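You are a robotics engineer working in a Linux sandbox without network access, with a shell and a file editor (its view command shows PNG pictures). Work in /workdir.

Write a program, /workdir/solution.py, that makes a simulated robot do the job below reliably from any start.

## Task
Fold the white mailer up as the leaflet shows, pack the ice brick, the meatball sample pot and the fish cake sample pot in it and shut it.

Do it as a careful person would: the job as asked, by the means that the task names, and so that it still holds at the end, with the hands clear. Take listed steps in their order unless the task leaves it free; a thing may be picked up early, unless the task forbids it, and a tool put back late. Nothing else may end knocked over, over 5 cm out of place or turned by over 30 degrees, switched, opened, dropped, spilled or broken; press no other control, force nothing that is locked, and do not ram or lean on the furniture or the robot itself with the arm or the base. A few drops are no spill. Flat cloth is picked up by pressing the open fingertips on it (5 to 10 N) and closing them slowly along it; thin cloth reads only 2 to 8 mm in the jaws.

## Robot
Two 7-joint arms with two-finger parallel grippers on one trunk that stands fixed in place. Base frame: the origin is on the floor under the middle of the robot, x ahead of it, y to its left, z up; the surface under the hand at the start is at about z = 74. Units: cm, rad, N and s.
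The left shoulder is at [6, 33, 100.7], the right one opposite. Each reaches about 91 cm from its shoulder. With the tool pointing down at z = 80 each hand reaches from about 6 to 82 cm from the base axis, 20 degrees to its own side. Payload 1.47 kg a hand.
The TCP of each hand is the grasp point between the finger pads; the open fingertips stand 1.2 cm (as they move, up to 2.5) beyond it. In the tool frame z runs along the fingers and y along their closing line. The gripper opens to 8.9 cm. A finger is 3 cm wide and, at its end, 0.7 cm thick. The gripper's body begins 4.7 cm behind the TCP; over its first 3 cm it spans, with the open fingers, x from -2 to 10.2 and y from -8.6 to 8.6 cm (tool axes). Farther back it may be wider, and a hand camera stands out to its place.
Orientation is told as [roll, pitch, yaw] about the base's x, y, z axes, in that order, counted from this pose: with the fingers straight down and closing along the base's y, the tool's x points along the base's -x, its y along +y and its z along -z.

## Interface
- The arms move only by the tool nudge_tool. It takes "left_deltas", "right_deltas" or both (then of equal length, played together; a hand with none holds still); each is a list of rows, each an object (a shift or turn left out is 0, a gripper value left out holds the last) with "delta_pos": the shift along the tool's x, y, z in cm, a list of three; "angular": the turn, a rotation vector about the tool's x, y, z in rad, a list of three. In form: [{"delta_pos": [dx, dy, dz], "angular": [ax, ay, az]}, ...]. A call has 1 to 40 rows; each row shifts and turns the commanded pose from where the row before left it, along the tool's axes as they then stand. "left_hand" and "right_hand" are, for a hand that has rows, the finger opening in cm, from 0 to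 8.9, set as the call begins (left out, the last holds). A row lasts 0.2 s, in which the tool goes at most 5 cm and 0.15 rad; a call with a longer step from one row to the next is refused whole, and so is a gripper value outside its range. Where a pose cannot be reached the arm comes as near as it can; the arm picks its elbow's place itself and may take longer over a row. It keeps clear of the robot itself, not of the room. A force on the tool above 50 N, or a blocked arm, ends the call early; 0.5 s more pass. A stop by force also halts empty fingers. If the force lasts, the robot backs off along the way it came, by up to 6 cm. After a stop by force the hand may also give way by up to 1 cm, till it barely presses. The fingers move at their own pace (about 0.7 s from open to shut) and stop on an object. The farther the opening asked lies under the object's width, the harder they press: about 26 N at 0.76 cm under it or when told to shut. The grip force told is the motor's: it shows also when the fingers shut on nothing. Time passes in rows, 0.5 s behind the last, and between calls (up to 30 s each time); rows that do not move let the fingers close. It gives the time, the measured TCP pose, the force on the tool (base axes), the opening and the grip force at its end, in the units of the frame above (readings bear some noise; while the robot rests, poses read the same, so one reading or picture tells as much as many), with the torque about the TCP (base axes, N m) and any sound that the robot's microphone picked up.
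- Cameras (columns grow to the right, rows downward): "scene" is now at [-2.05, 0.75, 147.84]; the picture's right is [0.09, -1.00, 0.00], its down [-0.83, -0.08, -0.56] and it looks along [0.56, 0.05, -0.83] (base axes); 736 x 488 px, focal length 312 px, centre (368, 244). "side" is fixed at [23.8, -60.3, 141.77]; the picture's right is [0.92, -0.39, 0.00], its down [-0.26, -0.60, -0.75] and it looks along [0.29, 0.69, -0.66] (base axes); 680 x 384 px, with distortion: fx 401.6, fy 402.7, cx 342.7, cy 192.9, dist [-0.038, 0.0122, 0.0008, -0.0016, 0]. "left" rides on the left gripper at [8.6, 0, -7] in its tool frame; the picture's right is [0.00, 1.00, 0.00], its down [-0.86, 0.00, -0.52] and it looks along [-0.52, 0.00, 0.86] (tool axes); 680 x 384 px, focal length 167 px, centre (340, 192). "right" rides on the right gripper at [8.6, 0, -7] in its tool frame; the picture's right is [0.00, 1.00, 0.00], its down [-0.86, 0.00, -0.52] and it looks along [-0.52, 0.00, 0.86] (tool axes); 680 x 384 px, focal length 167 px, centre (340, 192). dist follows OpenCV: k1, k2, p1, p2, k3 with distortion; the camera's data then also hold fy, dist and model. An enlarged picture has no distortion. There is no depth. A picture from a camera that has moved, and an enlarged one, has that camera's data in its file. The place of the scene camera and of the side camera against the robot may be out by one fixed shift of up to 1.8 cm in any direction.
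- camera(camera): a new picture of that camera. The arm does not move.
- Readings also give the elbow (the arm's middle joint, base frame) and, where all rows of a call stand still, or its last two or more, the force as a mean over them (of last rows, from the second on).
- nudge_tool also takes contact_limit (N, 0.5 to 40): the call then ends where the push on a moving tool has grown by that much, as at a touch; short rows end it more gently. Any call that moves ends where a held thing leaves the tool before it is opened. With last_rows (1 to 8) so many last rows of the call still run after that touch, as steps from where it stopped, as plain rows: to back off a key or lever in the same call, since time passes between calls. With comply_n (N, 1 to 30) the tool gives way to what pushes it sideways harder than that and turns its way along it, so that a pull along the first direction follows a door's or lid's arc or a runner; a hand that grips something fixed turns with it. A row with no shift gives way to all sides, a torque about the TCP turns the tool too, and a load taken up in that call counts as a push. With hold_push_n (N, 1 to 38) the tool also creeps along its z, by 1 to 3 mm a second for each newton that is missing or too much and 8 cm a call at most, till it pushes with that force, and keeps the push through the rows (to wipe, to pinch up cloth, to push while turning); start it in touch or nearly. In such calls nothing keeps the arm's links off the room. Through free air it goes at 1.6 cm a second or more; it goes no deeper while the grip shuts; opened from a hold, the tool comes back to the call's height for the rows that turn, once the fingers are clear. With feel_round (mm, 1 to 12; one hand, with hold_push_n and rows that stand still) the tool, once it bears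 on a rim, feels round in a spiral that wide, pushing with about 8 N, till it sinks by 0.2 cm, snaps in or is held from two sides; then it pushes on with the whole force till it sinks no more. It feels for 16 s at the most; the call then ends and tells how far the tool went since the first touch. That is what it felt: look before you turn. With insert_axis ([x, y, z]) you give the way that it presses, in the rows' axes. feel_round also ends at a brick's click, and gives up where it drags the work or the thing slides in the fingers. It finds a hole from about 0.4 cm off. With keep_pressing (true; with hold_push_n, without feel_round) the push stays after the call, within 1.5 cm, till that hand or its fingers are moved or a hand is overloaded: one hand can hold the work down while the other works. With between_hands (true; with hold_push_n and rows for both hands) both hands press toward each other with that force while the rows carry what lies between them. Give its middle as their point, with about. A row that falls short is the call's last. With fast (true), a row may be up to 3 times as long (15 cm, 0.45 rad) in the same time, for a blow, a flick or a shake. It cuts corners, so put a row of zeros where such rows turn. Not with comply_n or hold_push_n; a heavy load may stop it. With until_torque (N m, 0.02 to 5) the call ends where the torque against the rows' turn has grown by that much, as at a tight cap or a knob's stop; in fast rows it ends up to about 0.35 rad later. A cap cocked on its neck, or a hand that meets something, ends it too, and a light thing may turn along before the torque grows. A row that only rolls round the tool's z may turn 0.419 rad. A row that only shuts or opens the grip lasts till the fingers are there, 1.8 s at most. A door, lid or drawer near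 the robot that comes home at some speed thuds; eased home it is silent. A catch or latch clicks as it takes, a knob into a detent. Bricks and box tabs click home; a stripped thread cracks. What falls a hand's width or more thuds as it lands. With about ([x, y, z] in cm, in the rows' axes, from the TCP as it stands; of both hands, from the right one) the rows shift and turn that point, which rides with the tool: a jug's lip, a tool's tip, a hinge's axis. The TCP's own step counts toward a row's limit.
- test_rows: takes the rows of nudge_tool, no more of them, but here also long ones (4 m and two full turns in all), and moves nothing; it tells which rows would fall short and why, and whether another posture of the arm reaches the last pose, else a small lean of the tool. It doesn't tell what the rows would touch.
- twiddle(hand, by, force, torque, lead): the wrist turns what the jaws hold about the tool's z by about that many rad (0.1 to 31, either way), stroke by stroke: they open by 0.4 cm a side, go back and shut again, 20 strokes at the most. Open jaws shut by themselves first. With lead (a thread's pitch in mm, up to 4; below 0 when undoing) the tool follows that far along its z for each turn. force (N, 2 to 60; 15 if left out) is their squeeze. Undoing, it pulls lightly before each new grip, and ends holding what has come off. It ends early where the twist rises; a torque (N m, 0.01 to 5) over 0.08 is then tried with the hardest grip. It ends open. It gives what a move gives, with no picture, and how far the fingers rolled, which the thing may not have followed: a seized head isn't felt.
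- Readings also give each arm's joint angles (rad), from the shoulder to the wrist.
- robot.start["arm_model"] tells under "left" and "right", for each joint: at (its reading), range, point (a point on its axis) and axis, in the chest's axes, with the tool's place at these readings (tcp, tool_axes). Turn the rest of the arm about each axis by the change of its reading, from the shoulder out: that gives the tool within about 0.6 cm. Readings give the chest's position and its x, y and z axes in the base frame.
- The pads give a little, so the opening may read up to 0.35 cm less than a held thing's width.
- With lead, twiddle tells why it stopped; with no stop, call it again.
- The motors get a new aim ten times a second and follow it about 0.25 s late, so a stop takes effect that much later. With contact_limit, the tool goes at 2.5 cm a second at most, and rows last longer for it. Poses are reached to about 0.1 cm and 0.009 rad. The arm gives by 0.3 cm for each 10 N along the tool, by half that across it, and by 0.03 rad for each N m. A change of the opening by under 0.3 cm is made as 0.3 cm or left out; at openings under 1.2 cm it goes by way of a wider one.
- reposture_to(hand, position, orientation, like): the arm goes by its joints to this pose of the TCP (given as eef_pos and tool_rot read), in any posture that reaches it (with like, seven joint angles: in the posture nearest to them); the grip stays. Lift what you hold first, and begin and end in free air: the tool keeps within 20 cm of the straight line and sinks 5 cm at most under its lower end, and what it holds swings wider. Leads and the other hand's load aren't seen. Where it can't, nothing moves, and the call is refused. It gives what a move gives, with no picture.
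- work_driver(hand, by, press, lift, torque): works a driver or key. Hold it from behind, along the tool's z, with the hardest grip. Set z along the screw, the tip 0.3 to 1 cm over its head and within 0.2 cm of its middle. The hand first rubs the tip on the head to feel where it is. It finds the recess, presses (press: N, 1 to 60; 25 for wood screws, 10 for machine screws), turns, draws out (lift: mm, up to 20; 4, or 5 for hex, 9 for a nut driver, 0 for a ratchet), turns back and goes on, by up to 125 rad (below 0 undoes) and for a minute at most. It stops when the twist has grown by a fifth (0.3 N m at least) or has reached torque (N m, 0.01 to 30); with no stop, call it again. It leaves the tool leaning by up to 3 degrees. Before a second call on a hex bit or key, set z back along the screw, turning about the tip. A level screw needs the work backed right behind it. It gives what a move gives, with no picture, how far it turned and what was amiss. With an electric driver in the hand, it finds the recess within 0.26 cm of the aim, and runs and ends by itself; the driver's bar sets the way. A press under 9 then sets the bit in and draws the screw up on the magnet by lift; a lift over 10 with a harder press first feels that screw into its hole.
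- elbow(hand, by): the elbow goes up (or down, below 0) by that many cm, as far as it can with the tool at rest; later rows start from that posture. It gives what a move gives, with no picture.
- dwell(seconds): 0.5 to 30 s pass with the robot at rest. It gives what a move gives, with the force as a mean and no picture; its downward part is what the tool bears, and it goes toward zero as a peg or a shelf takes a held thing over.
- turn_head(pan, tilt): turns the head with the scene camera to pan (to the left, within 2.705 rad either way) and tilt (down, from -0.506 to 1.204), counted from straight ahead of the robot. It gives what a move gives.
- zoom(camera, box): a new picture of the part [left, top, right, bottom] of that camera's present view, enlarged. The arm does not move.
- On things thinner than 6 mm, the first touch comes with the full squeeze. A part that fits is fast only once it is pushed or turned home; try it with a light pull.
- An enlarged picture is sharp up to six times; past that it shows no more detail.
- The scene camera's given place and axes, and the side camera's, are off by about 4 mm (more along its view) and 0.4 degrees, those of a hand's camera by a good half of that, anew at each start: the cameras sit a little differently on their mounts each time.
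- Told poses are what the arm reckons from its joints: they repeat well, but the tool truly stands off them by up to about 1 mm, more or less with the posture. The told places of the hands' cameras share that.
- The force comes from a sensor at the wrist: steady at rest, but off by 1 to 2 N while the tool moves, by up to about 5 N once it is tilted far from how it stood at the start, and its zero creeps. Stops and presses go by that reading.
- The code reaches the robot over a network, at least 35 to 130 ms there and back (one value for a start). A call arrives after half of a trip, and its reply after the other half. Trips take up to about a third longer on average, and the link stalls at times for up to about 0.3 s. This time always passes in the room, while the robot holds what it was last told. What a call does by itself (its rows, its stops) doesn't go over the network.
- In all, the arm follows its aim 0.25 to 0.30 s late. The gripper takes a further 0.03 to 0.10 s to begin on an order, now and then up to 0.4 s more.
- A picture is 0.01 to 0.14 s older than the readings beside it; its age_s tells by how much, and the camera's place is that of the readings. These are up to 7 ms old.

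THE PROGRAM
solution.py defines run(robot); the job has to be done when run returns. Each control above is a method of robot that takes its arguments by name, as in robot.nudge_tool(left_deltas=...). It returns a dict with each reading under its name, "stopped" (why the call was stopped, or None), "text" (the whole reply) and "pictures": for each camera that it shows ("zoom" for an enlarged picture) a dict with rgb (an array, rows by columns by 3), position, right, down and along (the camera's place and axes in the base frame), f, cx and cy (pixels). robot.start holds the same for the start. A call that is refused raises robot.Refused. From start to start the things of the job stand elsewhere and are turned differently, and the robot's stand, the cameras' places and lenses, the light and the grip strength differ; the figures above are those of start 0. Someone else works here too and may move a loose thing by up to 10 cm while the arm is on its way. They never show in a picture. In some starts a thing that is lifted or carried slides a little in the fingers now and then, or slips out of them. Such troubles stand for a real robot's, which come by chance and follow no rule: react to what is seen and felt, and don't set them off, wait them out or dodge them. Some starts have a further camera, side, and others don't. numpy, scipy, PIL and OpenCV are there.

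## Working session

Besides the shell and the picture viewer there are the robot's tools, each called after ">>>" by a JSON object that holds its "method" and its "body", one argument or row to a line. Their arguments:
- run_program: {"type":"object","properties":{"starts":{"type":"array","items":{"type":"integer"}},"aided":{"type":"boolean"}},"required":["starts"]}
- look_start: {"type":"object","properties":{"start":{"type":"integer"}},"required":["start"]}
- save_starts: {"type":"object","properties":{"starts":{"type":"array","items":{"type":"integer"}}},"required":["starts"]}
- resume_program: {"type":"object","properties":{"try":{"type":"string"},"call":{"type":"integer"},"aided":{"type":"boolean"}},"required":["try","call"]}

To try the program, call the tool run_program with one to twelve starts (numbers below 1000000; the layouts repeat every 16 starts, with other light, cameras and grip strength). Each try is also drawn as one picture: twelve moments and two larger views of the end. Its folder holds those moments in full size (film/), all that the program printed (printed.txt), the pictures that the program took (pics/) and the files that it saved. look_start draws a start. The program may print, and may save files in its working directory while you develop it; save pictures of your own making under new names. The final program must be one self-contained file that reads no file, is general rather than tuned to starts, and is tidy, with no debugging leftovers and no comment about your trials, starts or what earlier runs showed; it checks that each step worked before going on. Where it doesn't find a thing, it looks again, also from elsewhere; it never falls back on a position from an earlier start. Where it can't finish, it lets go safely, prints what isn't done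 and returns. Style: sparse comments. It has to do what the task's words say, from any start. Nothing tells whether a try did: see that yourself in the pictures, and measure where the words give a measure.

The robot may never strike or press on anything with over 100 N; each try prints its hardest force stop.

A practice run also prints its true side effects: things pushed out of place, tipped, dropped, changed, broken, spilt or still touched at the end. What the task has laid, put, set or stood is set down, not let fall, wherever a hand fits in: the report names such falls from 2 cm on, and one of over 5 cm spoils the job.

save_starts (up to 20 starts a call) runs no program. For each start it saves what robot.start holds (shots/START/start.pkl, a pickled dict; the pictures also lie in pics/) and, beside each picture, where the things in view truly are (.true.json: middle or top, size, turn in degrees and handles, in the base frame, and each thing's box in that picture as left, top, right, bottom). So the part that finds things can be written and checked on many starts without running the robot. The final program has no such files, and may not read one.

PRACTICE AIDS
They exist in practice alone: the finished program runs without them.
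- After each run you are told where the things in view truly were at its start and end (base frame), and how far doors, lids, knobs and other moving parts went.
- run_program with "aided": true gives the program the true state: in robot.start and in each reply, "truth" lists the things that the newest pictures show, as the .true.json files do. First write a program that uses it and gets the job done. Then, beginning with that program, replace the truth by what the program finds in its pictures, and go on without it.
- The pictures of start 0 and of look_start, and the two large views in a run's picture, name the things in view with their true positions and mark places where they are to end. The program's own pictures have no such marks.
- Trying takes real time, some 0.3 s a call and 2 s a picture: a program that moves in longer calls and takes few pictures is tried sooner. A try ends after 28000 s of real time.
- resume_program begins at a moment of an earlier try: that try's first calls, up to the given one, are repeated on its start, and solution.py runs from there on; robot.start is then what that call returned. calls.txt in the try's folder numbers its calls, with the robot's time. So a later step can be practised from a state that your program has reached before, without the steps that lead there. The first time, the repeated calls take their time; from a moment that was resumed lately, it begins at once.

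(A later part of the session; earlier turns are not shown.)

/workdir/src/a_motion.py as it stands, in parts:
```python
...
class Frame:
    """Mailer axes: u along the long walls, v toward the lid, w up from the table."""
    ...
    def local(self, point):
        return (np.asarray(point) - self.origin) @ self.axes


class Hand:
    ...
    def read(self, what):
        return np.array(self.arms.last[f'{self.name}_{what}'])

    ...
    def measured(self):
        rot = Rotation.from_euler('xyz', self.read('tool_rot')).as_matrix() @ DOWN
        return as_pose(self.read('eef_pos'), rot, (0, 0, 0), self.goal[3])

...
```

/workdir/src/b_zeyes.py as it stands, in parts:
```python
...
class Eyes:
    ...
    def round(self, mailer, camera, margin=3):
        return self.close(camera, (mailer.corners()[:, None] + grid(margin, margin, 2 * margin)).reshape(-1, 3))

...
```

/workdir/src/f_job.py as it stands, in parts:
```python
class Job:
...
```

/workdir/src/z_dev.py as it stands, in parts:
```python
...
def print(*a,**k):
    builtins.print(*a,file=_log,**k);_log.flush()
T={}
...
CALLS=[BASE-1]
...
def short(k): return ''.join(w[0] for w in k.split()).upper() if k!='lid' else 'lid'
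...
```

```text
truly, at the start (base frame, cm): white mailer middle [47.3, 11.0, 74.1], turned 169.0 degrees; ice brick middle [43.9, -25.9, 75.0], turned 10.0 degrees; white mailer inside top [47.2, 10.6, 74.3], turned 169.0 degrees; meatball sample pot middle [41.8, 29.4, 75.1], turned -6.0 degrees; fish cake sample pot middle [37.8, 40.1, 75.1], turned -57.0 degrees; white mailer tuck flap middle [43.1, -11.3, 74.1], turned to -0.0 degrees (shut 90.0, open 0.0); white mailer lid middle [44.4, -4.2, 74.1], turned to -0.0 degrees (shut 90.0, open 0.0); white mailer left lid wing middle [54.3, -6.1, 74.1], turned to 0.0 degrees (shut 90.0, open 0.0); white mailer back wall middle [45.8, 3.3, 74.1], turned to -0.0 degrees (shut 90.0, open 0.0); white mailer right lid wing middle [34.4, -2.4, 74.1], turned to 0.0 degrees (shut 90.0, open 0.0); white mailer left back ear middle [56.9, 1.4, 74.1], turned to 0.0 degrees (shut 90.0, open 0.0); white mailer right back ear middle [34.8, 5.5, 74.1], turned to 0.0 degrees (shut 90.0, open 0.0); white mailer front wall middle [48.7, 18.6, 74.1], turned to 0.0 degrees (shut 90.0, open 0.0); white mailer right front ear middle [37.7, 20.6, 74.1], turned to -0.0 degrees (shut 90.0, open 0.0); white mailer left outer wall middle [59.1, 8.8, 74.1], turned to -0.0 degrees (shut 90.0, open 0.0); white mailer left wall top middle [62.0, 8.2, 74.1], turned to -0.0 degrees (shut 90.0, open 0.0)
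truly, at the end (base frame, cm): white mailer middle [46.4, 0.1, 74.1], turned 88.0 degrees; ice brick middle [45.7, -4.0, 75.3], turned 88.0 degrees; white mailer inside top [46.0, 0.1, 74.3], turned 88.0 degrees; meatball sample pot middle [43.9, 2.3, 75.4], turned -9.0 degrees; fish cake sample pot middle [47.9, 4.4, 75.4], turned -59.0 degrees; white mailer right wall top middle [46.7, 9.1, 79.5], turned to 90.4 degrees (shut 90.0, open 0.0); white mailer left wall top middle [46.0, -8.9, 79.5], turned to 89.3 degrees (shut 90.0, open 0.0); white mailer right back ear middle [43.9, 9.2, 76.6], turned to 89.4 degrees (shut 90.0, open 0.0); white mailer right outer wall middle [46.7, 9.5, 76.8], turned to 89.5 degrees (shut 90.0, open 0.0); white mailer left outer wall middle [46.0, -9.2, 76.8], turned to 89.5 degrees (shut 90.0, open 0.0); white mailer left back ear middle [43.2, -8.8, 76.6], turned to 89.4 degrees (shut 90.0, open 0.0); white mailer right inner wall middle [46.7, 8.8, 76.9], turned to 88.8 degrees (shut 90.0, open 0.0); white mailer left inner wall middle [46.1, -8.5, 76.9], turned to 90.0 degrees (shut 90.0, open 0.0); white mailer right lid wing middle [46.7, 8.2, 77.3], turned to 94.3 degrees (shut 90.0, open 0.0); white mailer left lid wing middle [46.0, -7.8, 77.3], turned to 98.3 degrees (shut 90.0, open 0.0); white mailer left front ear middle [49.0, -9.0, 76.7], turned to 89.4 degrees (shut 90.0, open 0.0)
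truly, parts that move: white mailer tuck flap turns from 90 (shut) to 0 (open) degrees: -0 at the start, -0 to 126 on the way, 88.3 at the end; white mailer lid turns from 90 (shut) to 0 (open) degrees: -0 at the start, -0.5 to 91.2 on the way, 91.2 at the end; white mailer left lid wing turns from 90 (shut) to 0 (open) degrees: 0 at the start, -0.8 to 165.4 on the way, 98.3 at the end; white mailer back wall turns from 90 (shut) to 0 (open) degrees: -0 at the start, -0.1 to 147 on the way, 91.4 at the end; white mailer right lid wing turns from 90 (shut) to 0 (open) degrees: 0 at the start, 0 to 158.8 on the way, 94.3 at the end; white mailer left back ear turns from 90 (shut) to 0 (open) degrees: 0 at the start, -25.5 to 156.8 on the way, 89.4 at the end; white mailer right back ear turns from 90 (shut) to 0 (open) degrees: 0 at the start, -25.5 to 158.5 on the way, 89.4 at the end; white mailer front wall turns from 90 (shut) to 0 (open) degrees: 0 at the start, 0 to 130.6 on the way, 89 at the end
The mailer is folded, packed and shut.

start 5020: the program ran to its end; ended at 852 s after 487 calls; force stops 0; side effects: none; picture: runs/093_start5020/film.png
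truly, at the start (base frame, cm): white mailer middle [44.2, 3.7, 74.1], turned -1.0 degrees; ice brick middle [48.2, -25.8, 75.0], turned -89.0 degrees; white mailer inside top [44.2, 4.1, 74.3], turned -1.0 degrees; meatball sample pot middle [48.3, 36.9, 75.1], turned -32.0 degrees; fish cake sample pot middle [33.8, 36.5, 75.1], turned 129.0 degrees; white mailer tuck flap middle [44.4, 26.4, 74.1], turned to -0.0 degrees (shut 90.0, open 0.0); white mailer front wall middle [44.1, -4.1, 74.1], turned to 0.0 degrees (shut 90.0, open 0.0); white mailer right front ear middle [55.3, -4.1, 74.1], turned to -0.0 degrees (shut 90.0, open 0.0); white mailer lid middle [44.3, 19.1, 74.1], turned to -0.0 degrees (shut 90.0, open 0.0); white mailer left front ear middle [32.8, -3.8, 74.1], turned to -0.0 degrees (shut 90.0, open 0.0); white mailer left lid wing middle [34.2, 19.3, 74.1], turned to 0.0 degrees (shut 90.0, open 0.0); white mailer right outer wall middle [56.2, 3.5, 74.1], turned to -0.0 degrees (shut 90.0, open 0.0); white mailer right lid wing middle [54.5, 19.1, 74.1], turned to 0.0 degrees (shut 90.0, open 0.0); white mailer right wall top middle [59.1, 3.5, 74.1], turned to -0.0 degrees (shut 90.0, open 0.0); white mailer left outer wall middle [32.2, 3.8, 74.1], turned to -0.0 degrees (shut 90.0, open 0.0); white mailer back wall middle [44.2, 11.5, 74.1], turned to -0.0 degrees (shut 90.0, open 0.0)
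truly, at the end (base frame, cm): white mailer middle [46.3, -0.2, 74.1], turned 87.0 degrees; ice brick middle [45.7, -4.5, 75.3], turned -93.0 degrees; white mailer inside top [45.9, -0.2, 74.3], turned 87.0 degrees; meatball sample pot middle [43.7, 1.8, 75.4], turned -33.0 degrees; fish cake sample pot middle [47.7, 3.9, 75.4], turned 126.0 degrees; white mailer left wall top middle [45.8, -9.2, 79.4], turned to 90.9 degrees (shut 90.0, open 0.0); white mailer right wall top middle [46.8, 8.8, 79.5], turned to 88.2 degrees (shut 90.0, open 0.0); white mailer left outer wall middle [45.7, -9.5, 76.8], turned to 89.5 degrees (shut 90.0, open 0.0); white mailer left back ear middle [42.9, -9.0, 76.6], turned to 89.4 degrees (shut 90.0, open 0.0); white mailer right back ear middle [44.0, 9.0, 76.6], turned to 89.4 degrees (shut 90.0, open 0.0); white mailer right outer wall middle [46.8, 9.1, 76.8], turned to 89.5 degrees (shut 90.0, open 0.0); white mailer left inner wall middle [45.8, -8.8, 76.9], turned to 88.3 degrees (shut 90.0, open 0.0); white mailer left lid wing middle [45.8, -8.2, 77.3], turned to 94.7 degrees (shut 90.0, open 0.0); white mailer left front ear middle [48.7, -9.4, 76.7], turned to 89.4 degrees (shut 90.0, open 0.0); white mailer right inner wall middle [46.8, 8.4, 76.9], turned to 91.0 degrees (shut 90.0, open 0.0); white mailer right lid wing middle [46.7, 7.9, 77.3], turned to 92.4 degrees (shut 90.0, open 0.0)
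truly, parts that move: white mailer tuck flap turns from 90 (shut) to 0 (open) degrees: -0 at the start, -0.1 to 124.2 on the way, 88.3 at the end; white mailer front wall turns from 90 (shut) to 0 (open) degrees: 0 at the start, 0 to 131.1 on the way, 89 at the end; white mailer right front ear turns from 90 (shut) to 0 (open) degrees: -0 at the start, -0.2 to 154.2 on the way, 89.4 at the end; white mailer lid turns from 90 (shut) to 0 (open) degrees: -0 at the start, -0.2 to 91.2 on the way, 91.2 at the end; white mailer left front ear turns from 90 (shut) to 0 (open) degrees: -0 at the start, -0 to 156 on the way, 89.4 at the end; white mailer left lid wing turns from 90 (shut) to 0 (open) degrees: 0 at the start, -0.7 to 159.3 on the way, 94.7 at the end; white mailer right outer wall turns from 90 (shut) to 0 (open) degrees: -0 at the start, -0 to 90.5 on the way, 89.5 at the end; white mailer right lid wing turns from 90 (shut) to 0 (open) degrees: 0 at the start, 0 to 155.5 on the way, 92.4 at the end
The mailer is folded, packed and shut.

start 5021: the program ran to its end; ended at 853 s after 492 calls; force stops 0; side effects: none; picture: runs/093_start5021/film.png
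truly, at the start (base frame, cm): white mailer middle [57.7, -10.3, 74.1], turned -21.0 degrees; ice brick middle [58.3, -39.4, 75.0], turned 16.0 degrees; white mailer inside top [57.8, -9.9, 74.3], turned -21.0 degrees; meatball sample pot middle [46.0, 18.8, 75.1], turned -147.0 degrees; fish cake sample pot middle [55.9, 20.4, 75.1], turned -178.0 degrees; white mailer left lid wing middle [53.7, 7.8, 74.1], turned to 0.0 degrees (shut 90.0, open 0.0); white mailer left front ear middle [44.5, -13.6, 74.1], turned to -0.0 degrees (shut 90.0, open 0.0); white mailer left back ear middle [49.8, 0.8, 74.1], turned to 0.0 degrees (shut 90.0, open 0.0); white mailer front wall middle [54.9, -17.6, 74.1], turned to 0.0 degrees (shut 90.0, open 0.0); white mailer left inner wall middle [40.9, -4.0, 74.1], turned to -0.0 degrees (shut 90.0, open 0.0); white mailer left outer wall middle [46.4, -6.1, 74.1], turned to -0.0 degrees (shut 90.0, open 0.0); white mailer left wall top middle [43.6, -5.1, 74.1], turned to -0.0 degrees (shut 90.0, open 0.0); white mailer tuck flap middle [65.6, 11.0, 74.1], turned to -0.0 degrees (shut 90.0, open 0.0); white mailer lid middle [63.1, 4.1, 74.1], turned to -0.0 degrees (shut 90.0, open 0.0); white mailer back wall middle [60.4, -3.0, 74.1], turned to -0.0 degrees (shut 90.0, open 0.0); white mailer right front ear middle [65.5, -21.4, 74.1], turned to -0.0 degrees (shut 90.0, open 0.0)
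truly, at the end (base frame, cm): white mailer middle [48.0, 0.0, 74.1], turned 88.0 degrees; ice brick middle [47.3, -4.3, 75.3], turned 89.0 degrees; white mailer inside top [47.6, 0.0, 74.3], turned 88.0 degrees; meatball sample pot middle [45.4, 2.1, 75.4], turned -104.0 degrees; fish cake sample pot middle [49.4, 4.2, 75.4], turned -180.0 degrees; white mailer left wall top middle [47.6, -9.0, 79.4], turned to 94.8 degrees (shut 90.0, open 0.0); white mailer right wall top middle [48.3, 9.0, 79.5], turned to 87.6 degrees (shut 90.0, open 0.0); white mailer right back ear middle [45.5, 9.1, 76.6], turned to 89.4 degrees (shut 90.0, open 0.0); white mailer left back ear middle [44.8, -8.9, 76.6], turned to 89.5 degrees (shut 90.0, open 0.0); white mailer left outer wall middle [47.6, -9.3, 76.8], turned to 89.5 degrees (shut 90.0, open 0.0); white mailer right outer wall middle [48.4, 9.4, 76.8], turned to 89.5 degrees (shut 90.0, open 0.0); white mailer left inner wall middle [47.6, -8.6, 76.8], turned to 84.4 degrees (shut 90.0, open 0.0); white mailer right inner wall middle [48.3, 8.7, 76.9], turned to 91.7 degrees (shut 90.0, open 0.0); white mailer left lid wing middle [47.6, -8.0, 77.3], turned to 95.8 degrees (shut 90.0, open 0.0); white mailer right lid wing middle [48.3, 8.1, 77.3], turned to 92.3 degrees (shut 90.0, open 0.0); white mailer left front ear middle [50.6, -9.1, 76.7], turned to 89.4 degrees (shut 90.0, open 0.0)
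truly, parts that move: white mailer left lid wing turns from 90 (shut) to 0 (open) degrees: 0 at the start, -0.6 to 161.1 on the way, 95.8 at the end; white mailer left front ear turns from 90 (shut) to 0 (open) degrees: -0 at the start, -0 to 155.1 on the way, 89.4 at the end; white mailer left back ear turns from 90 (shut) to 0 (open) degrees: 0 at the start, -22.5 to 158.1 on the way, 89.5 at the end; white mailer front wall turns from 90 (shut) to 0 (open) degrees: 0 at the start, 0 to 132.1 on the way, 89 at the end; white mailer left inner wall turns from 90 (shut) to 0 (open) degrees: -0 at the start, -0 to 109 on the way, 84.4 at the end; white mailer left outer wall turns from 90 (shut) to 0 (open) degrees: -0 at the start, -0 to 90.5 on the way, 89.5 at the end; white mailer left wall top turns from 90 (shut) to 0 (open) degrees: -0 at the start, -0 to 99.1 on the way, 94.8 at the end; white mailer tuck flap turns from 90 (shut) to 0 (open) degrees: -0 at the start, -0 to 125.8 on the way, 88.3 at the end
The mailer is folded, packed and shut.

start 5022: the program ran to its end; ended at 878 s after 501 calls; force stops 0; side effects: none; picture: runs/093_start5022/film.png
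truly, at the start (base frame, cm): white mailer middle [41.3, 1.4, 74.1], turned -90.0 degrees; ice brick middle [39.2, -34.6, 75.0], turned 115.0 degrees; white mailer inside top [41.7, 1.4, 74.3], turned -90.0 degrees; meatball sample pot middle [49.0, 31.0, 75.1], turned 112.0 degrees; fish cake sample pot middle [29.5, 22.3, 75.1], turned -35.0 degrees; white mailer left inner wall middle [41.3, 19.3, 74.1], turned to -0.0 degrees (shut 90.0, open 0.0); white mailer left wall top middle [41.3, 16.4, 74.1], turned to -0.0 degrees (shut 90.0, open 0.0); white mailer left outer wall middle [41.3, 13.4, 74.1], turned to -0.0 degrees (shut 90.0, open 0.0); white mailer left front ear middle [33.7, 12.6, 74.1], turned to -0.0 degrees (shut 90.0, open 0.0); white mailer left back ear middle [49.0, 12.6, 74.1], turned to 0.0 degrees (shut 90.0, open 0.0); white mailer right outer wall middle [41.3, -10.6, 74.1], turned to -0.0 degrees (shut 90.0, open 0.0); white mailer right front ear middle [33.6, -9.8, 74.1], turned to -0.0 degrees (shut 90.0, open 0.0); white mailer right wall top middle [41.3, -13.6, 74.1], turned to -0.0 degrees (shut 90.0, open 0.0); white mailer right inner wall middle [41.3, -16.5, 74.1], turned to 0.0 degrees (shut 90.0, open 0.0); white mailer front wall middle [33.5, 1.4, 74.1], turned to 0.0 degrees (shut 90.0, open 0.0); white mailer right back ear middle [48.9, -9.8, 74.1], turned to 0.0 degrees (shut 90.0, open 0.0)
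truly, at the end (base frame, cm): white mailer middle [45.8, -0.1, 74.1], turned 91.0 degrees; ice brick middle [45.3, -4.7, 75.3], turned 92.0 degrees; white mailer inside top [45.4, -0.1, 74.3], turned 91.0 degrees; meatball sample pot middle [43.1, 1.9, 75.4], turned 113.0 degrees; fish cake sample pot middle [47.0, 4.2, 75.4], turned -34.0 degrees; white mailer right wall top middle [45.7, 8.9, 79.5], turned to 89.2 degrees (shut 90.0, open 0.0); white mailer left wall top middle [45.9, -9.1, 79.4], turned to 94.9 degrees (shut 90.0, open 0.0); white mailer left back ear middle [43.0, -9.1, 76.6], turned to 89.5 degrees (shut 90.0, open 0.0); white mailer right back ear middle [42.9, 8.9, 76.6], turned to 89.4 degrees (shut 90.0, open 0.0); white mailer right outer wall middle [45.7, 9.3, 76.8], turned to 89.5 degrees (shut 90.0, open 0.0); white mailer left outer wall middle [45.9, -9.4, 76.8], turned to 89.5 degrees (shut 90.0, open 0.0); white mailer right inner wall middle [45.7, 8.6, 76.9], turned to 90.0 degrees (shut 90.0, open 0.0); white mailer right lid wing middle [45.7, 8.1, 77.3], turned to 91.4 degrees (shut 90.0, open 0.0); white mailer left inner wall middle [45.9, -8.7, 76.8], turned to 84.3 degrees (shut 90.0, open 0.0); white mailer left lid wing middle [45.8, -8.0, 77.3], turned to 98.0 degrees (shut 90.0, open 0.0); white mailer right front ear middle [48.7, 9.0, 76.7], turned to 89.4 degrees (shut 90.0, open 0.0)
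truly, parts that move: white mailer left inner wall turns from 90 (shut) to 0 (open) degrees: -0 at the start, -0 to 107.8 on the way, 84.3 at the end; white mailer left wall top turns from 90 (shut) to 0 (open) degrees: -0 at the start, -0 to 98.9 on the way, 94.9 at the end; white mailer left outer wall turns from 90 (shut) to 0 (open) degrees: -0 at the start, -0 to 90.5 on the way, 89.5 at the end; white mailer left front ear turns from 90 (shut) to 0 (open) degrees: -0 at the start, -0 to 157.4 on the way, 89.4 at the end; white mailer left back ear turns from 90 (shut) to 0 (open) degrees: 0 at the start, -19.5 to 156 on the way, 89.5 at the end; white mailer right outer wall turns from 90 (shut) to 0 (open) degrees: -0 at the start, -0 to 90.5 on the way, 89.5 at the end; white mailer right front ear turns from 90 (shut) to 0 (open) degrees: -0 at the start, -0.1 to 153.9 on the way, 89.4 at the end; white mailer right wall top turns from 90 (shut) to 0 (open) degrees: -0 at the start, -0 to 99.2 on the way, 89.2 at the end
The mailer is folded, packed and shut.
```

View /workdir/runs/093_start5016/film.png

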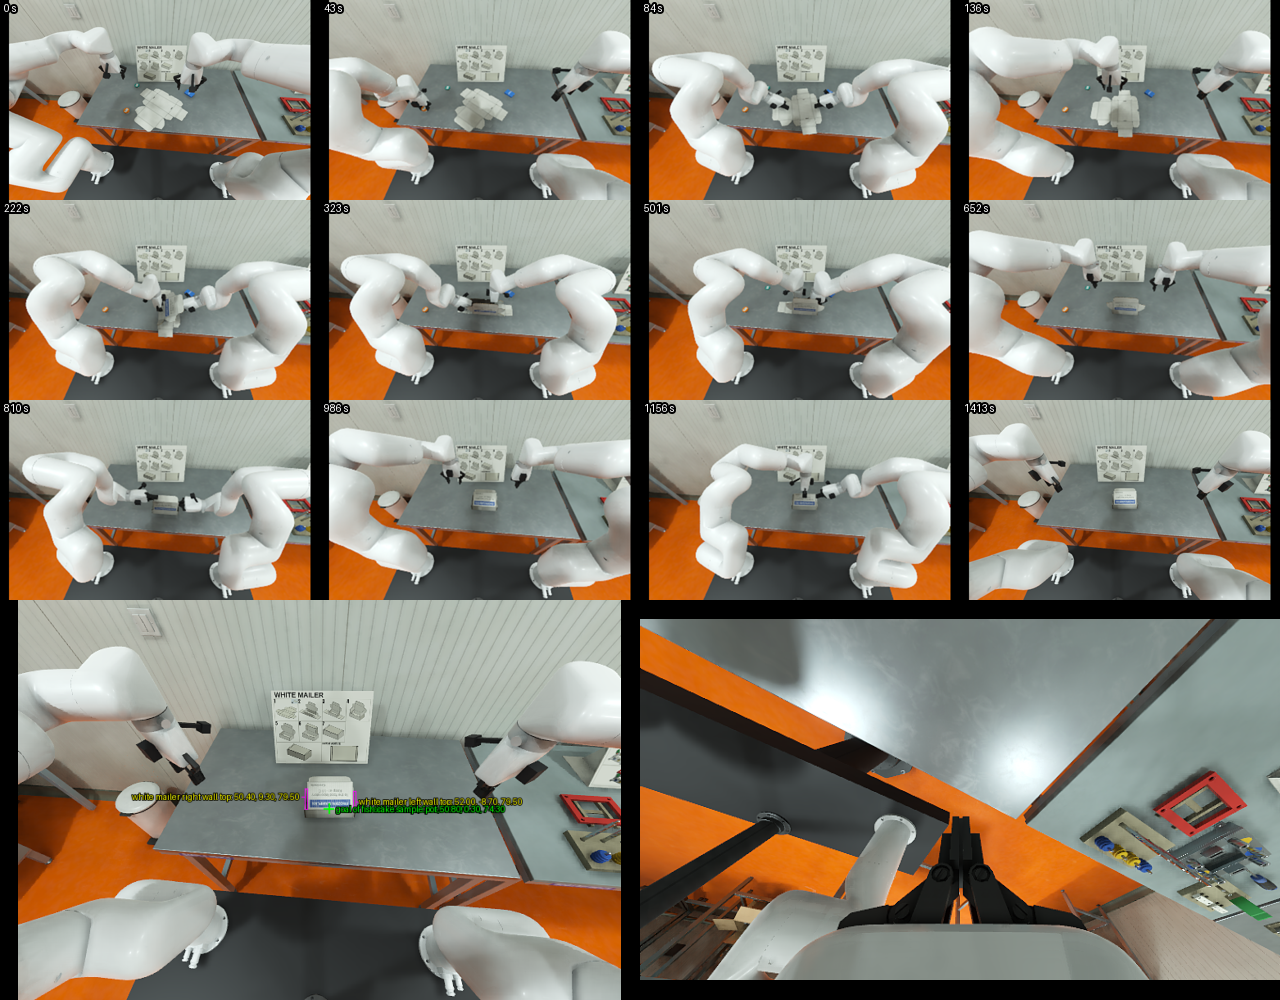

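```bash
cd /workdir && sed -n 425,545p runs/093_start5016/calls.txt | cut -c1-150; ls runs/093_start5016/pics | grep png | sed -n 85,150p | tr '\n' ' '; cat dev/mk.sh; ls dev; cat src/z_dev.py
```

```text
425 729.8 s nudge_tool
426 731.4 s nudge_tool
427 733.5 s nudge_tool
428 734.3 s nudge_tool
429 734.4 s zoom
430 734.5 s zoom
431 737.7 s nudge_tool
432 739.5 s nudge_tool
433 744.0 s nudge_tool
434 752.6 s dwell
435 755.2 s nudge_tool
436 757.4 s nudge_tool
437 759.5 s nudge_tool
438 759.6 s zoom
439 759.7 s zoom
440 765.9 s nudge_tool
441 767.2 s nudge_tool
442 771.8 s nudge_tool
443 780.5 s dwell
444 785.1 s nudge_tool
445 790.3 s nudge_tool
446 790.5 s zoom
447 790.6 s zoom
448 794.4 s nudge_tool
449 796.0 s nudge_tool
450 797.9 s nudge_tool
451 798.7 s nudge_tool
452 799.6 s nudge_tool
453 801.2 s nudge_tool
454 802.6 s nudge_tool
455 804.5 s nudge_tool
456 805.8 s nudge_tool
457 810.4 s nudge_tool
458 819.0 s dwell
459 822.9 s nudge_tool
460 828.2 s nudge_tool
461 828.3 s zoom
462 828.4 s zoom
463 829.5 s nudge_tool
464 831.2 s nudge_tool
465 834.0 s nudge_tool
466 837.5 s nudge_tool
467 837.6 s zoom
468 837.8 s zoom
469 837.9 s zoom
470 840.4 s nudge_tool
471 842.5 s nudge_tool
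472 844.4 s nudge_tool
473 845.6 s nudge_tool
474 845.7 s zoom
475 845.8 s zoom
476 849.8 s nudge_tool
477 851.2 s nudge_tool
478 854.3 s nudge_tool
479 856.5 s nudge_tool
480 858.5 s nudge_tool
481 859.8 s nudge_tool
482 861.0 s nudge_tool
483 862.4 s nudge_tool
484 863.9 s nudge_tool
485 865.9 s nudge_tool
486 867.3 s nudge_tool
487 869.1 s nudge_tool
488 870.7 s nudge_tool
489 873.7 s nudge_tool
490 875.1 s nudge_tool
491 876.4 s nudge_tool
492 877.5 s nudge_tool
493 879.0 s nudge_tool
494 880.1 s nudge_tool
495 881.4 s nudge_tool
496 882.2 s nudge_tool
497 885.3 s nudge_tool
498 885.5 s zoom
499 885.6 s zoom
500 885.7 s zoom
501 886.4 s camera
502 886.5 s camera
503 886.7 s camera
504 887.4 s zoom
505 887.5 s zoom
506 887.7 s zoom
507 890.2 s nudge_tool
508 892.2 s nudge_tool
509 894.1 s nudge_tool
510 895.3 s nudge_tool
511 895.4 s zoom
512 895.6 s zoom
513 899.5 s nudge_tool
514 900.9 s nudge_tool
515 902.4 s nudge_tool
516 904.6 s nudge_tool
517 906.0 s nudge_tool
518 907.3 s nudge_tool
519 908.5 s nudge_tool
520 910.0 s nudge_tool
521 911.6 s nudge_tool
522 913.5 s nudge_tool
523 915.5 s nudge_tool
524 917.3 s nudge_tool
525 918.4 s nudge_tool
526 921.2 s nudge_tool
527 922.9 s nudge_tool
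528 924.1 s nudge_tool
529 925.1 s nudge_tool
530 926.2 s nudge_tool
531 927.2 s nudge_tool
532 928.4 s nudge_tool
533 931.6 s nudge_tool
534 931.7 s zoom
535 931.9 s zoom
536 932.0 s zoom
537 934.7 s nudge_tool
538 936.7 s nudge_tool
539 938.5 s nudge_tool
540 939.8 s nudge_tool
541 941.0 s nudge_tool
542 941.1 s zoom
543 941.3 s zoom
544 945.4 s nudge_tool
545 946.8 s nudge_tool
417_left.png 430_zoom.png 431_zoom.png 432_zoom.png 435_zoom.png 436_zoom.png 437_zoom.png 440_left.png 449_left.png 452_left.png 465_zoom.png 466_zoom.png 467_zoom.png 471_zoom.png 472_zoom.png 473_zoom.png 478_zoom.png 479_zoom.png 487_zoom.png 488_zoom.png 496_zoom.png 497_zoom.png 512_zoom.png 513_zoom.png 518_zoom.png 519_zoom.png 520_zoom.png 525_zoom.png 526_zoom.png 550_zoom.png 551_zoom.png 552_zoom.png 553_scene.png 554_left.png 555_right.png 556_zoom.png 557_zoom.png 558_zoom.png 563_zoom.png 564_zoom.png 586_zoom.png 587_zoom.png 588_zoom.png 595_zoom.png 596_zoom.png 625_zoom.png 626_zoom.png 627_zoom.png 632_zoom.png 633_zoom.png 655_zoom.png 656_zoom.png 657_zoom.png 662_zoom.png 663_zoom.png 686_zoom.png 687_zoom.png 688_zoom.png 694_zoom.png 695_zoom.png 724_zoom.png 725_zoom.png 726_zoom.png 731_zoom.png 732_zoom.png 755_zoom.png #!/bin/bash
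# mk.sh main [try call]
cd /workdir
( cat src/[a-y]_*.py; python3 - "$2" "$3" <<'P'
import sys,glob,pickle
st=None;n=int(sys.argv[2] or 0)
if sys.argv[1]:
    f=glob.glob(f'/workdir/runs/{sys.argv[1]}/state.pkl') or glob.glob(f'/workdir/runs/{sys.argv[1]}*/state.pkl')
    if f: st=pickle.load(open(f[0],'rb')).get(n)
    if st is None: print('no state',file=sys.stderr)
print(f'\nBASE={n}\nSTATE={st!r}')
P
cat src/z_dev.py dev/$1.py ) > solution.py; python3 -m py_compile solution.py; rm -f /tmp/a.png
cnt.py
draglog.py
dry.py
e1.py
e10.py
e2.py
e3.py
e4.py
e5.py
e6.py
e7.py
e8.py
e9.py
edl.py
ends.py
ev.py
f1.py
f2.py
f3.py
f4.py
fault.py
fault2.py
final.sh
final_v1.py.txt
final_v2.py.txt
final_v3.py.txt
final_v4.py.txt
final_v5.py.txt
final_v6.py.txt
flip.py
flip2.py
full.py
g0.py
g1.py
geo.py
glare.py
grect.py
h1.py
ik.py
lay.py
lg.sh
lib0.py
lk.py
mk.sh
mont.py
mv.py
q.sh
qq.sh
r.sh
rect.py
shutlog.py
stray.py
t1.py
tail.py
top.py
tt.py
vt.py
w1.py
z_dev_old.py


import builtins,pickle,traceback
np.set_printoptions(precision=2,suppress=True,linewidth=200)
_log=open('log.txt','w')
def print(*a,**k):
    builtins.print(*a,file=_log,**k);_log.flush()
T={}
_note=Arms.note
CALLS=[BASE-1]
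STATES={}
MODEL={};LASTQ={}
def sing(name,q):
    m=MODEL[name];R=np.eye(3);t=np.zeros(3);P=[];W=[]
    for a,p,w,qq in zip(m['at'],m['point'],m['axis'],q):
        p=R@np.array(p)+t;w=R@np.array(w);P.append(p);W.append(w)
        r=Rotation.from_rotvec(w*(qq-a)).as_matrix();R=r@R;t=r@(t-p)+p
    x=R@np.array(m['tcp'])+t
    return np.linalg.svd(np.array([np.r_[np.cross(w,x-p),w*20] for p,w in zip(P,W)]))[1][-1]
def _n(self,r):
    CALLS[0]+=1
    for t in r.get('truth',None) or []:
        if isinstance(t,dict): T[t['name'].replace('white mailer ','')]=dict(t,call=CALLS[0])
    ex=[l for l in r.get('text','').split('\n') if 'heard' in l]
    if ex: print(CALLS[0],'NOTE',ex)
    for n in ('left','right'):
        q=r.get(n+'_joint angles')
        if q is not None and MODEL:
            q=np.array(q);sv=sing(n,q);lim=np.array(MODEL[n]['range']);mg=np.min(np.r_[q-lim[:,0],lim[:,1]-q])
            if (sv<3.5 or mg<.08) and np.abs(q-LASTQ.get(n,0)).max()>.05: print(CALLS[0],'SING',n,'%.1f'%sv,q);LASTQ[n]=q
    if r.get('stopped') and 'as was asked' not in r['stopped']: print(CALLS[0],'STOP',r['stopped'][:100])
    return _note(self,r)
Arms.note=_n
NAMES={'front':'front wall','back':'back wall','lid':'lid','tuck':'tuck flap'}
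for _s,_w in ((1,'right'),(-1,'left')):
    for _k,_v in {'front ear':'front ear','back ear':'back ear','wing':'lid wing','outer':'outer wall','top':'wall top','inner':'inner wall'}.items(): NAMES[_k,_s]=f'{_w} {_v}'
def short(k): return ''.join(w[0] for w in k.split()).upper() if k!='lid' else 'lid'
def sh(A,tag='',only=None):
    if not VERBOSE: return
    m=T.get('white mailer',{})
    print(CALLS[0],tag,'L',A.left.read('contact_force').round(1),'R',A.right.read('contact_force').round(1),m.get('centre'),m.get('yaw'),m.get('tilt'),' '.join('%s=%.0f'%(short(k),v['now']) for k,v in sorted(T.items()) if 'now' in v and abs(v['now'])>2 and v['call']==CALLS[0] and (only is None or short(k) in only)))
def bw(): return ''
DATA=[]
_close,_whole,_track,_spot=Eyes.close,Eyes.whole,Eyes.track,Eyes.spot
def _rec(f):
    def g(self,camera,*a):
        v=f(self,camera,*a);v.key=(CALLS[0],camera);return v
    return g
Eyes.close=_rec(_close);Eyes.whole=_rec(_whole)
def _t(self,m,creases,cameras):
    c0=CALLS[0];before=(m.frame.origin.copy(),m.frame.yaw,dict(m.angles));err=None
    try: _track(self,m,creases,cameras)
    except Trouble as e: err=e
    t=T.get('white mailer')
    DATA.append(dict(calls=(c0,CALLS[0]),before=before,creases=creases,cameras=cameras,errors=copy.deepcopy(self.errors),truth=copy.deepcopy(T)))
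    sup=np.sum(list(m.support.values()),0)
    s=f'{CALLS[0]} look {m.frame.origin[:2]} {m.frame.yaw:.1f} q={sup[0]/max(sup[1],1):.2f}'
    if t:
        d=m.frame.origin[:2]-t['centre'][:2];s+=f' err {d} {wrap(m.frame.yaw-t["yaw"]):.1f}'
    for k in creases:
        u=T.get(NAMES[k]);s+=f' {short(NAMES[k])}={m.angles[k]:.0f}'+(f'({u["now"]:.0f}{"" if u["call"]>c0 else "?"})' if u else '')+'[%d/%d]'%m.support[k]
    odd=err or sup[0]/max(sup[1],1)<.42 or not t or np.linalg.norm(d)>.3 or abs(wrap(m.frame.yaw-t["yaw"]))>1.2 or any(NAMES[k] in T and T[NAMES[k]]['call']>c0 and abs(T[NAMES[k]]['now']-m.angles[k])>3.5 for k in creases) or CALLS[0]-c0>len(cameras)
    print('!!' if odd else '..',s,err or '')
    if t and CHEAT:
        if np.linalg.norm(d)>.35 or err: m.frame=Frame(*t['centre'][:2],m.frame.origin[2],t['yaw']);print('CHEAT pose')
        for k in creases:
            u=T.get(NAMES[k])
            if u and u['call']>c0 and abs(u['now']-m.angles[k])>6: m.angles[k]=u['now'];print('CHEAT',k)
    elif err: raise err
Eyes.track=_t
def _s(self,thing,views,*a):
    r=_spot(self,thing,views,*a);t=T.get(thing.name)
    print('!!' if t and r and np.linalg.norm(r[0][:2]-t['centre'][:2])>.45 and len(views)==1 else '..',CALLS[0],'spot',thing.name[:4],r and (r[0][:2],round(heading(r[1]))),t and r and ('err',r[0][:2]-t['centre'][:2],t['yaw']))
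    return r
Eyes.spot=_s
_cal=Eyes.calibrate
def _c(self,m):
    _cal(self,m);t=T.get('white mailer');print('calibrated',self.errors,m.frame.origin,m.frame.yaw,t and (t['centre'],t['yaw']))
Eyes.calibrate=_c
def keep(J,stage):
    if J.mailer is None: return
    A=J.arms
    STATES[CALLS[0]]=pickle.dumps((stage,[(h.goal,h.rest,h.zero) for h in A.hands],T,A.table,J.eyes.errors,
        {k:(dict(vars(v[0]),rgb=None,grey=None,slopes={},error=None),v[1],v[2]) for k,v in J.eyes.mounts.items()},
        (J.box.origin,J.box.yaw,J.angles),{t.name:p for t,p in J.places.items()},
        {k:((v.origin,v.yaw) if isinstance(v,Frame) else v.astype(np.float16) if k=='top' else v) for k,v in vars(J).items() if k not in('arms','eyes','mailer','places')}))
def restore(J):
    A=J.arms
    stage,hs,t,A.table,errors,mounts,(o,y,an),pl,extra=pickle.loads(STATE);T.update(t)
    for h,(g,r,z) in zip(A.hands,hs): h.goal=g;h.rest=r;h.zero=z
    J.eyes.errors=errors
    for k,(d,a,b) in mounts.items():
        v=View.__new__(View);vars(v).update(d);v.error=errors[k];J.eyes.mounts[k]=v,a,b
    J.mailer=Mailer(Frame(*o,y),an);J.places={t:pl[t.name] for t in THINGS if t.name in pl}
    for k,v in extra.items(): setattr(J,k,Frame(*v[0],v[1]) if k.endswith('goal') else v.astype(float) if k=='top' else v)
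    return stage
def run(robot):
    J=Job(robot);stage=restore(J) if STATE else None
    MODEL.update(robot.start.get('arm_model',{}))
    J.arms.note(robot.start)
    try:
        if 'main' in globals(): main(J)
        else:
            for name,step in J.steps():
                if stage not in (None,name): continue
                stage=None;keep(J,name);print('==','_'.join(name.replace("'s",'').split()[-2:]).replace('the_',''),CALLS[0],J.arms.last['t'])
                if name==STOP: break
                if not J.attempt(name,step): print('GAVE UP');break
            else: print('DONE',J.arms.last['t'])
    except Trouble as e: print('TROUBLE',e);sh(J.arms)
    except Exception: print(traceback.format_exc())
    keep(J,'end');pickle.dump(STATES,open('state.pkl','wb'));pickle.dump(DATA,open('looks.pkl','wb'))
```

```bash
cd /workdir && cat dev/mont.py; cat dev/shutlog.py; cat dev/full.py; cat dev/r.sh; python3 - <<'P'
from PIL import Image,ImageDraw
d='runs/093_start5016/pics/'
names=['478','479','487','488','496','497','512','513','518','519','520','525','526','550','551','552','556','557','558','563','564','586','587','588']
W,H=390,280
im=Image.new('RGB',(W*4,H*6))
for i,n in enumerate(names):
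    p=Image.open(d+n+'_zoom.png');p.thumbnail((W,H));ImageDraw.Draw(p).text((3,3),n,fill='yellow');im.paste(p,(i%4*W,i//4*H))
im.save('/tmp/a.png')
P
```

```text
import sys,glob
from PIL import Image,ImageDraw
# mont.py run pattern cols [scale] [idx...]
run=sorted(glob.glob(f'/workdir/runs/{sys.argv[1]}*'))[-1] if sys.argv[1]!='last' else sorted(glob.glob('/workdir/runs/*'),key=lambda s:int(s.split('/')[-1].split('_')[0]))[-1]
f=sorted(glob.glob(run+'/'+sys.argv[2]));c=int(sys.argv[3]);sc=float(sys.argv[4]) if len(sys.argv)>4 else 1
if len(sys.argv)>5: f=eval('f['+sys.argv[5]+']') if ':' in sys.argv[5] else [f[int(i)] for i in sys.argv[5].split(',')]
ims=[Image.open(x) for x in f];w=int(max(i.width for i in ims)*sc);h=int(max(i.height for i in ims)*sc)
W=Image.new('RGB',(w*c,h*((len(ims)+c-1)//c)))
for j,i in enumerate(ims):
    i=i.resize((int(i.width*sc),int(i.height*sc)),Image.LANCZOS);ImageDraw.Draw(i).text((3,3),f[j].split('/')[-1],fill=(255,0,0));W.paste(i,((j%c)*w,(j//c)*h))
W.save('/tmp/a.png');print(run,len(f),W.size)
VERBOSE=False;CHEAT=False;STOP=None
def sh(A,tag='',only=None):
    if tag.split()[0] in ('hold','lid','opened','released','flaps') and 'lid' in T and T.get('right wall top',{}).get('now',0)>70:
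        m=T['white mailer'];F=Frame(*m['centre'],m['yaw'])
        print(CALLS[0],tag,'L',A.left.read('contact_force').round(0),'R',A.right.read('contact_force').round(0),' '.join('%s=%.0f%s'%(short(k),T[k]['now'],'' if T[k]['call']==CALLS[0] else '?') for k in('lid','tuck flap','left lid wing','right lid wing')),F.local(T['ice brick']['centre'])[:2].round(1),m['centre'][:2],m['yaw'])
VERBOSE=False;CHEAT=False;STOP=None
#!/bin/bash
# r.sh run_glob [from-pattern] [n]   (A=zzz shows all looks)
for d in /workdir/runs/$1; do echo "#### $(basename $d)"
grep -v -E "^touch|^resumed|^calib|^levels|NOTE.*click|^${A:-\.\.}" $d/log.txt | sed -e 's/array//g' -e 's/np.float64//g' -e 's/, 74\.[12]\]/]/' -e "s/  */ /g" -e "s/\[ /[/g" -e "s/ \]/]/g" | cut -c1-${W:-220} | sed -n "/${2:-.}/,\$p" | head -${3:-200} | awk '/^==/{printf "%s%s:%s ", (p?"":"== "), $2, $(NF-1); p=1; next} {if(p)print ""; p=0; print} END{if(p)print ""}'
done
```

View /tmp/a.png

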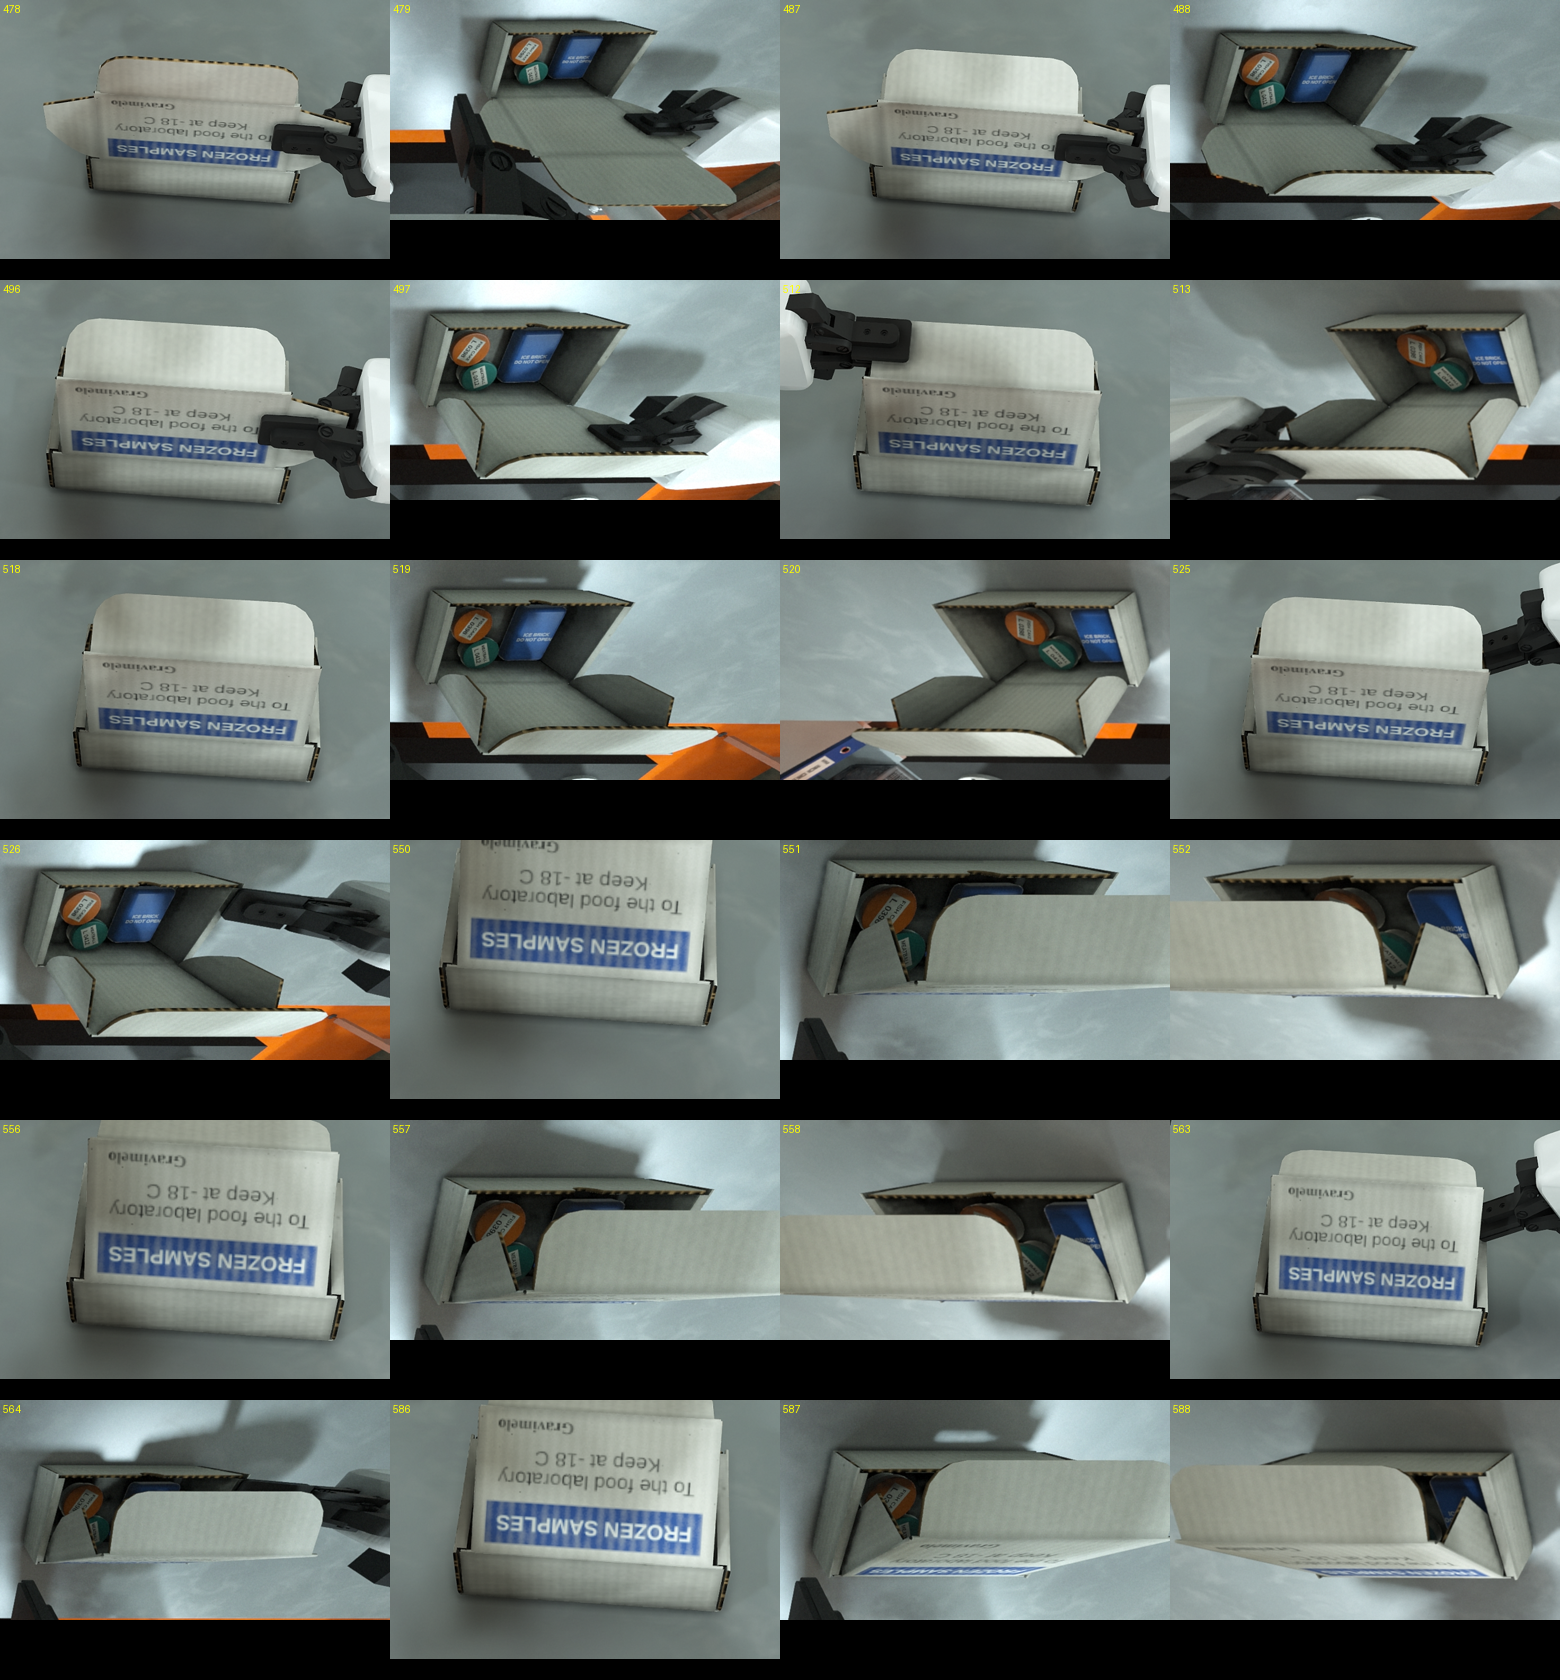

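```bash
cd /workdir && cat src/e_shut.py | sed -n '/def hold_side/,$p'; cat > dev/shutlog2.py <<'P'
VERBOSE=False;CHEAT=False;STOP=None
_shut=Job.shut
N=[0]
_sl=shut_lid
def shut_lid(*a):
    N[0]+=1
    if N[0]>2: raise KeyError('enough')
    return _sl(*a)
def sh(A,tag='',only=None):
    if tag.split()[0] in ('hold','lid','opened','released','flaps') and 'lid' in T and T.get('right wall top',{}).get('now',0)>70:
        m=T['white mailer'];F=Frame(*m['centre'],m['yaw'])
        print(CALLS[0],tag,'L',A.left.read('contact_force').round(0),'w%.2f'%A.left.width,'R',A.right.read('contact_force').round(0),' '.join('%s=%.0f%s'%(short(k),T[k]['now'],'' if T[k]['call']==CALLS[0] else '?') for k in('lid','tuck flap','left lid wing','right lid wing')),m['centre'],m['yaw'],F.local(A.left.measured()[:3]).round(2),A.left.measured()[3:].round(1))
P
dev/mk.sh shutlog2
```

```text
def hold_side(hand, box):
    out = box.u * hand.side
    hand.go(hand.pose(box(hand.side * 17, -3.3, 11), -box.v, out * 55), width=0)
    hold_down(hand, box(hand.side * 8.62, -3.3, 5.4), -box.v, out * 55, 15)
    sh(hand.arms, 'hold')


def shut_lid(hand, holder, box, start):
    """One finger brings the lid down while the other tips the tuck flap in behind the front wall."""
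    def on_lid(lid, radius, off=CARD / 2):
        return box(0, *LID_HINGE) + (UP * cos(lid) - box.v * sin(lid)) * radius + (box.v * cos(lid) + UP * sin(lid)) * off

    def on_tuck(lid, tuck):
        a = lid + tuck
        return on_lid(lid, LID, 0) + (UP * cos(a) - box.v * sin(a)) * 2.2 + (box.v * cos(a) + UP * sin(a)) * CARD / 2

    def pose(lid, width, lean=0., off=CARD / 2):
        rear = width / 2 + np.interp(lid - lean, (85, 95), (0, 0.4))
        return hand.pose(on_lid(lid, 6, off), box.u * hand.side, -box.v * lean, (0, -hand.side * rear, reach(width)))

    def straddle(lid, tuck):
        line = on_tuck(lid, tuck) - on_lid(lid, 6)
        return np.linalg.norm(line), -np.degrees(np.arcsin(unit(line)[2]))

    def lowering(lid, off=CARD / 2):
        return pose(lid, 8.9, -10 * lid / 45, off)

    hand.go(shifted(lowering(start, 1.5), box.u * hand.side * 12 + UP * 9), shifted(lowering(start, 1.5), UP * 7), width=8.9)
    hand.go(lowering(start, 1.5), step=2)
    hand.go(*sweep(lowering, start, 45), step=0.8)
    sh(hand.arms, 'lid 45')
    for tuck in (60, 80, 95, 107):
        width, lean = straddle(45, tuck)
        hand.go(pose(45, width, lean), width=width, step=0.5, settle=2)
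        sh(hand.arms, f'tuck {tuck} {width:.1f} {lean:.0f}')
    for lid in (54, 63, 70, 77):
        hand.go(pose(lid, *straddle(lid, 107)), step=0.6, settle=1)
        sh(hand.arms, f'lid {lid}')
    for width in (5.5, 7):
        hand.go(pose(77, width, 10), width=width, step=0.6)
    sh(hand.arms, 'opened')
    # The holder's fingertip overhangs the wall and would catch the lid.
    out = box.u * holder.side
    holder.go(holder.rest, shifted(holder.rest, out * 1.5 + UP), shifted(holder.rest, out * 5 + UP * 6), step=1)
    sh(hand.arms, 'opened 2')
    for lid in (82, 87, 90, 93, 95):
        hand.go(pose(lid, 7, 0), step=0.5, settle=1)
        sh(hand.arms, f'lid {lid}')
    hand.by(UP * 8)
    sh(hand.arms, 'released')
```

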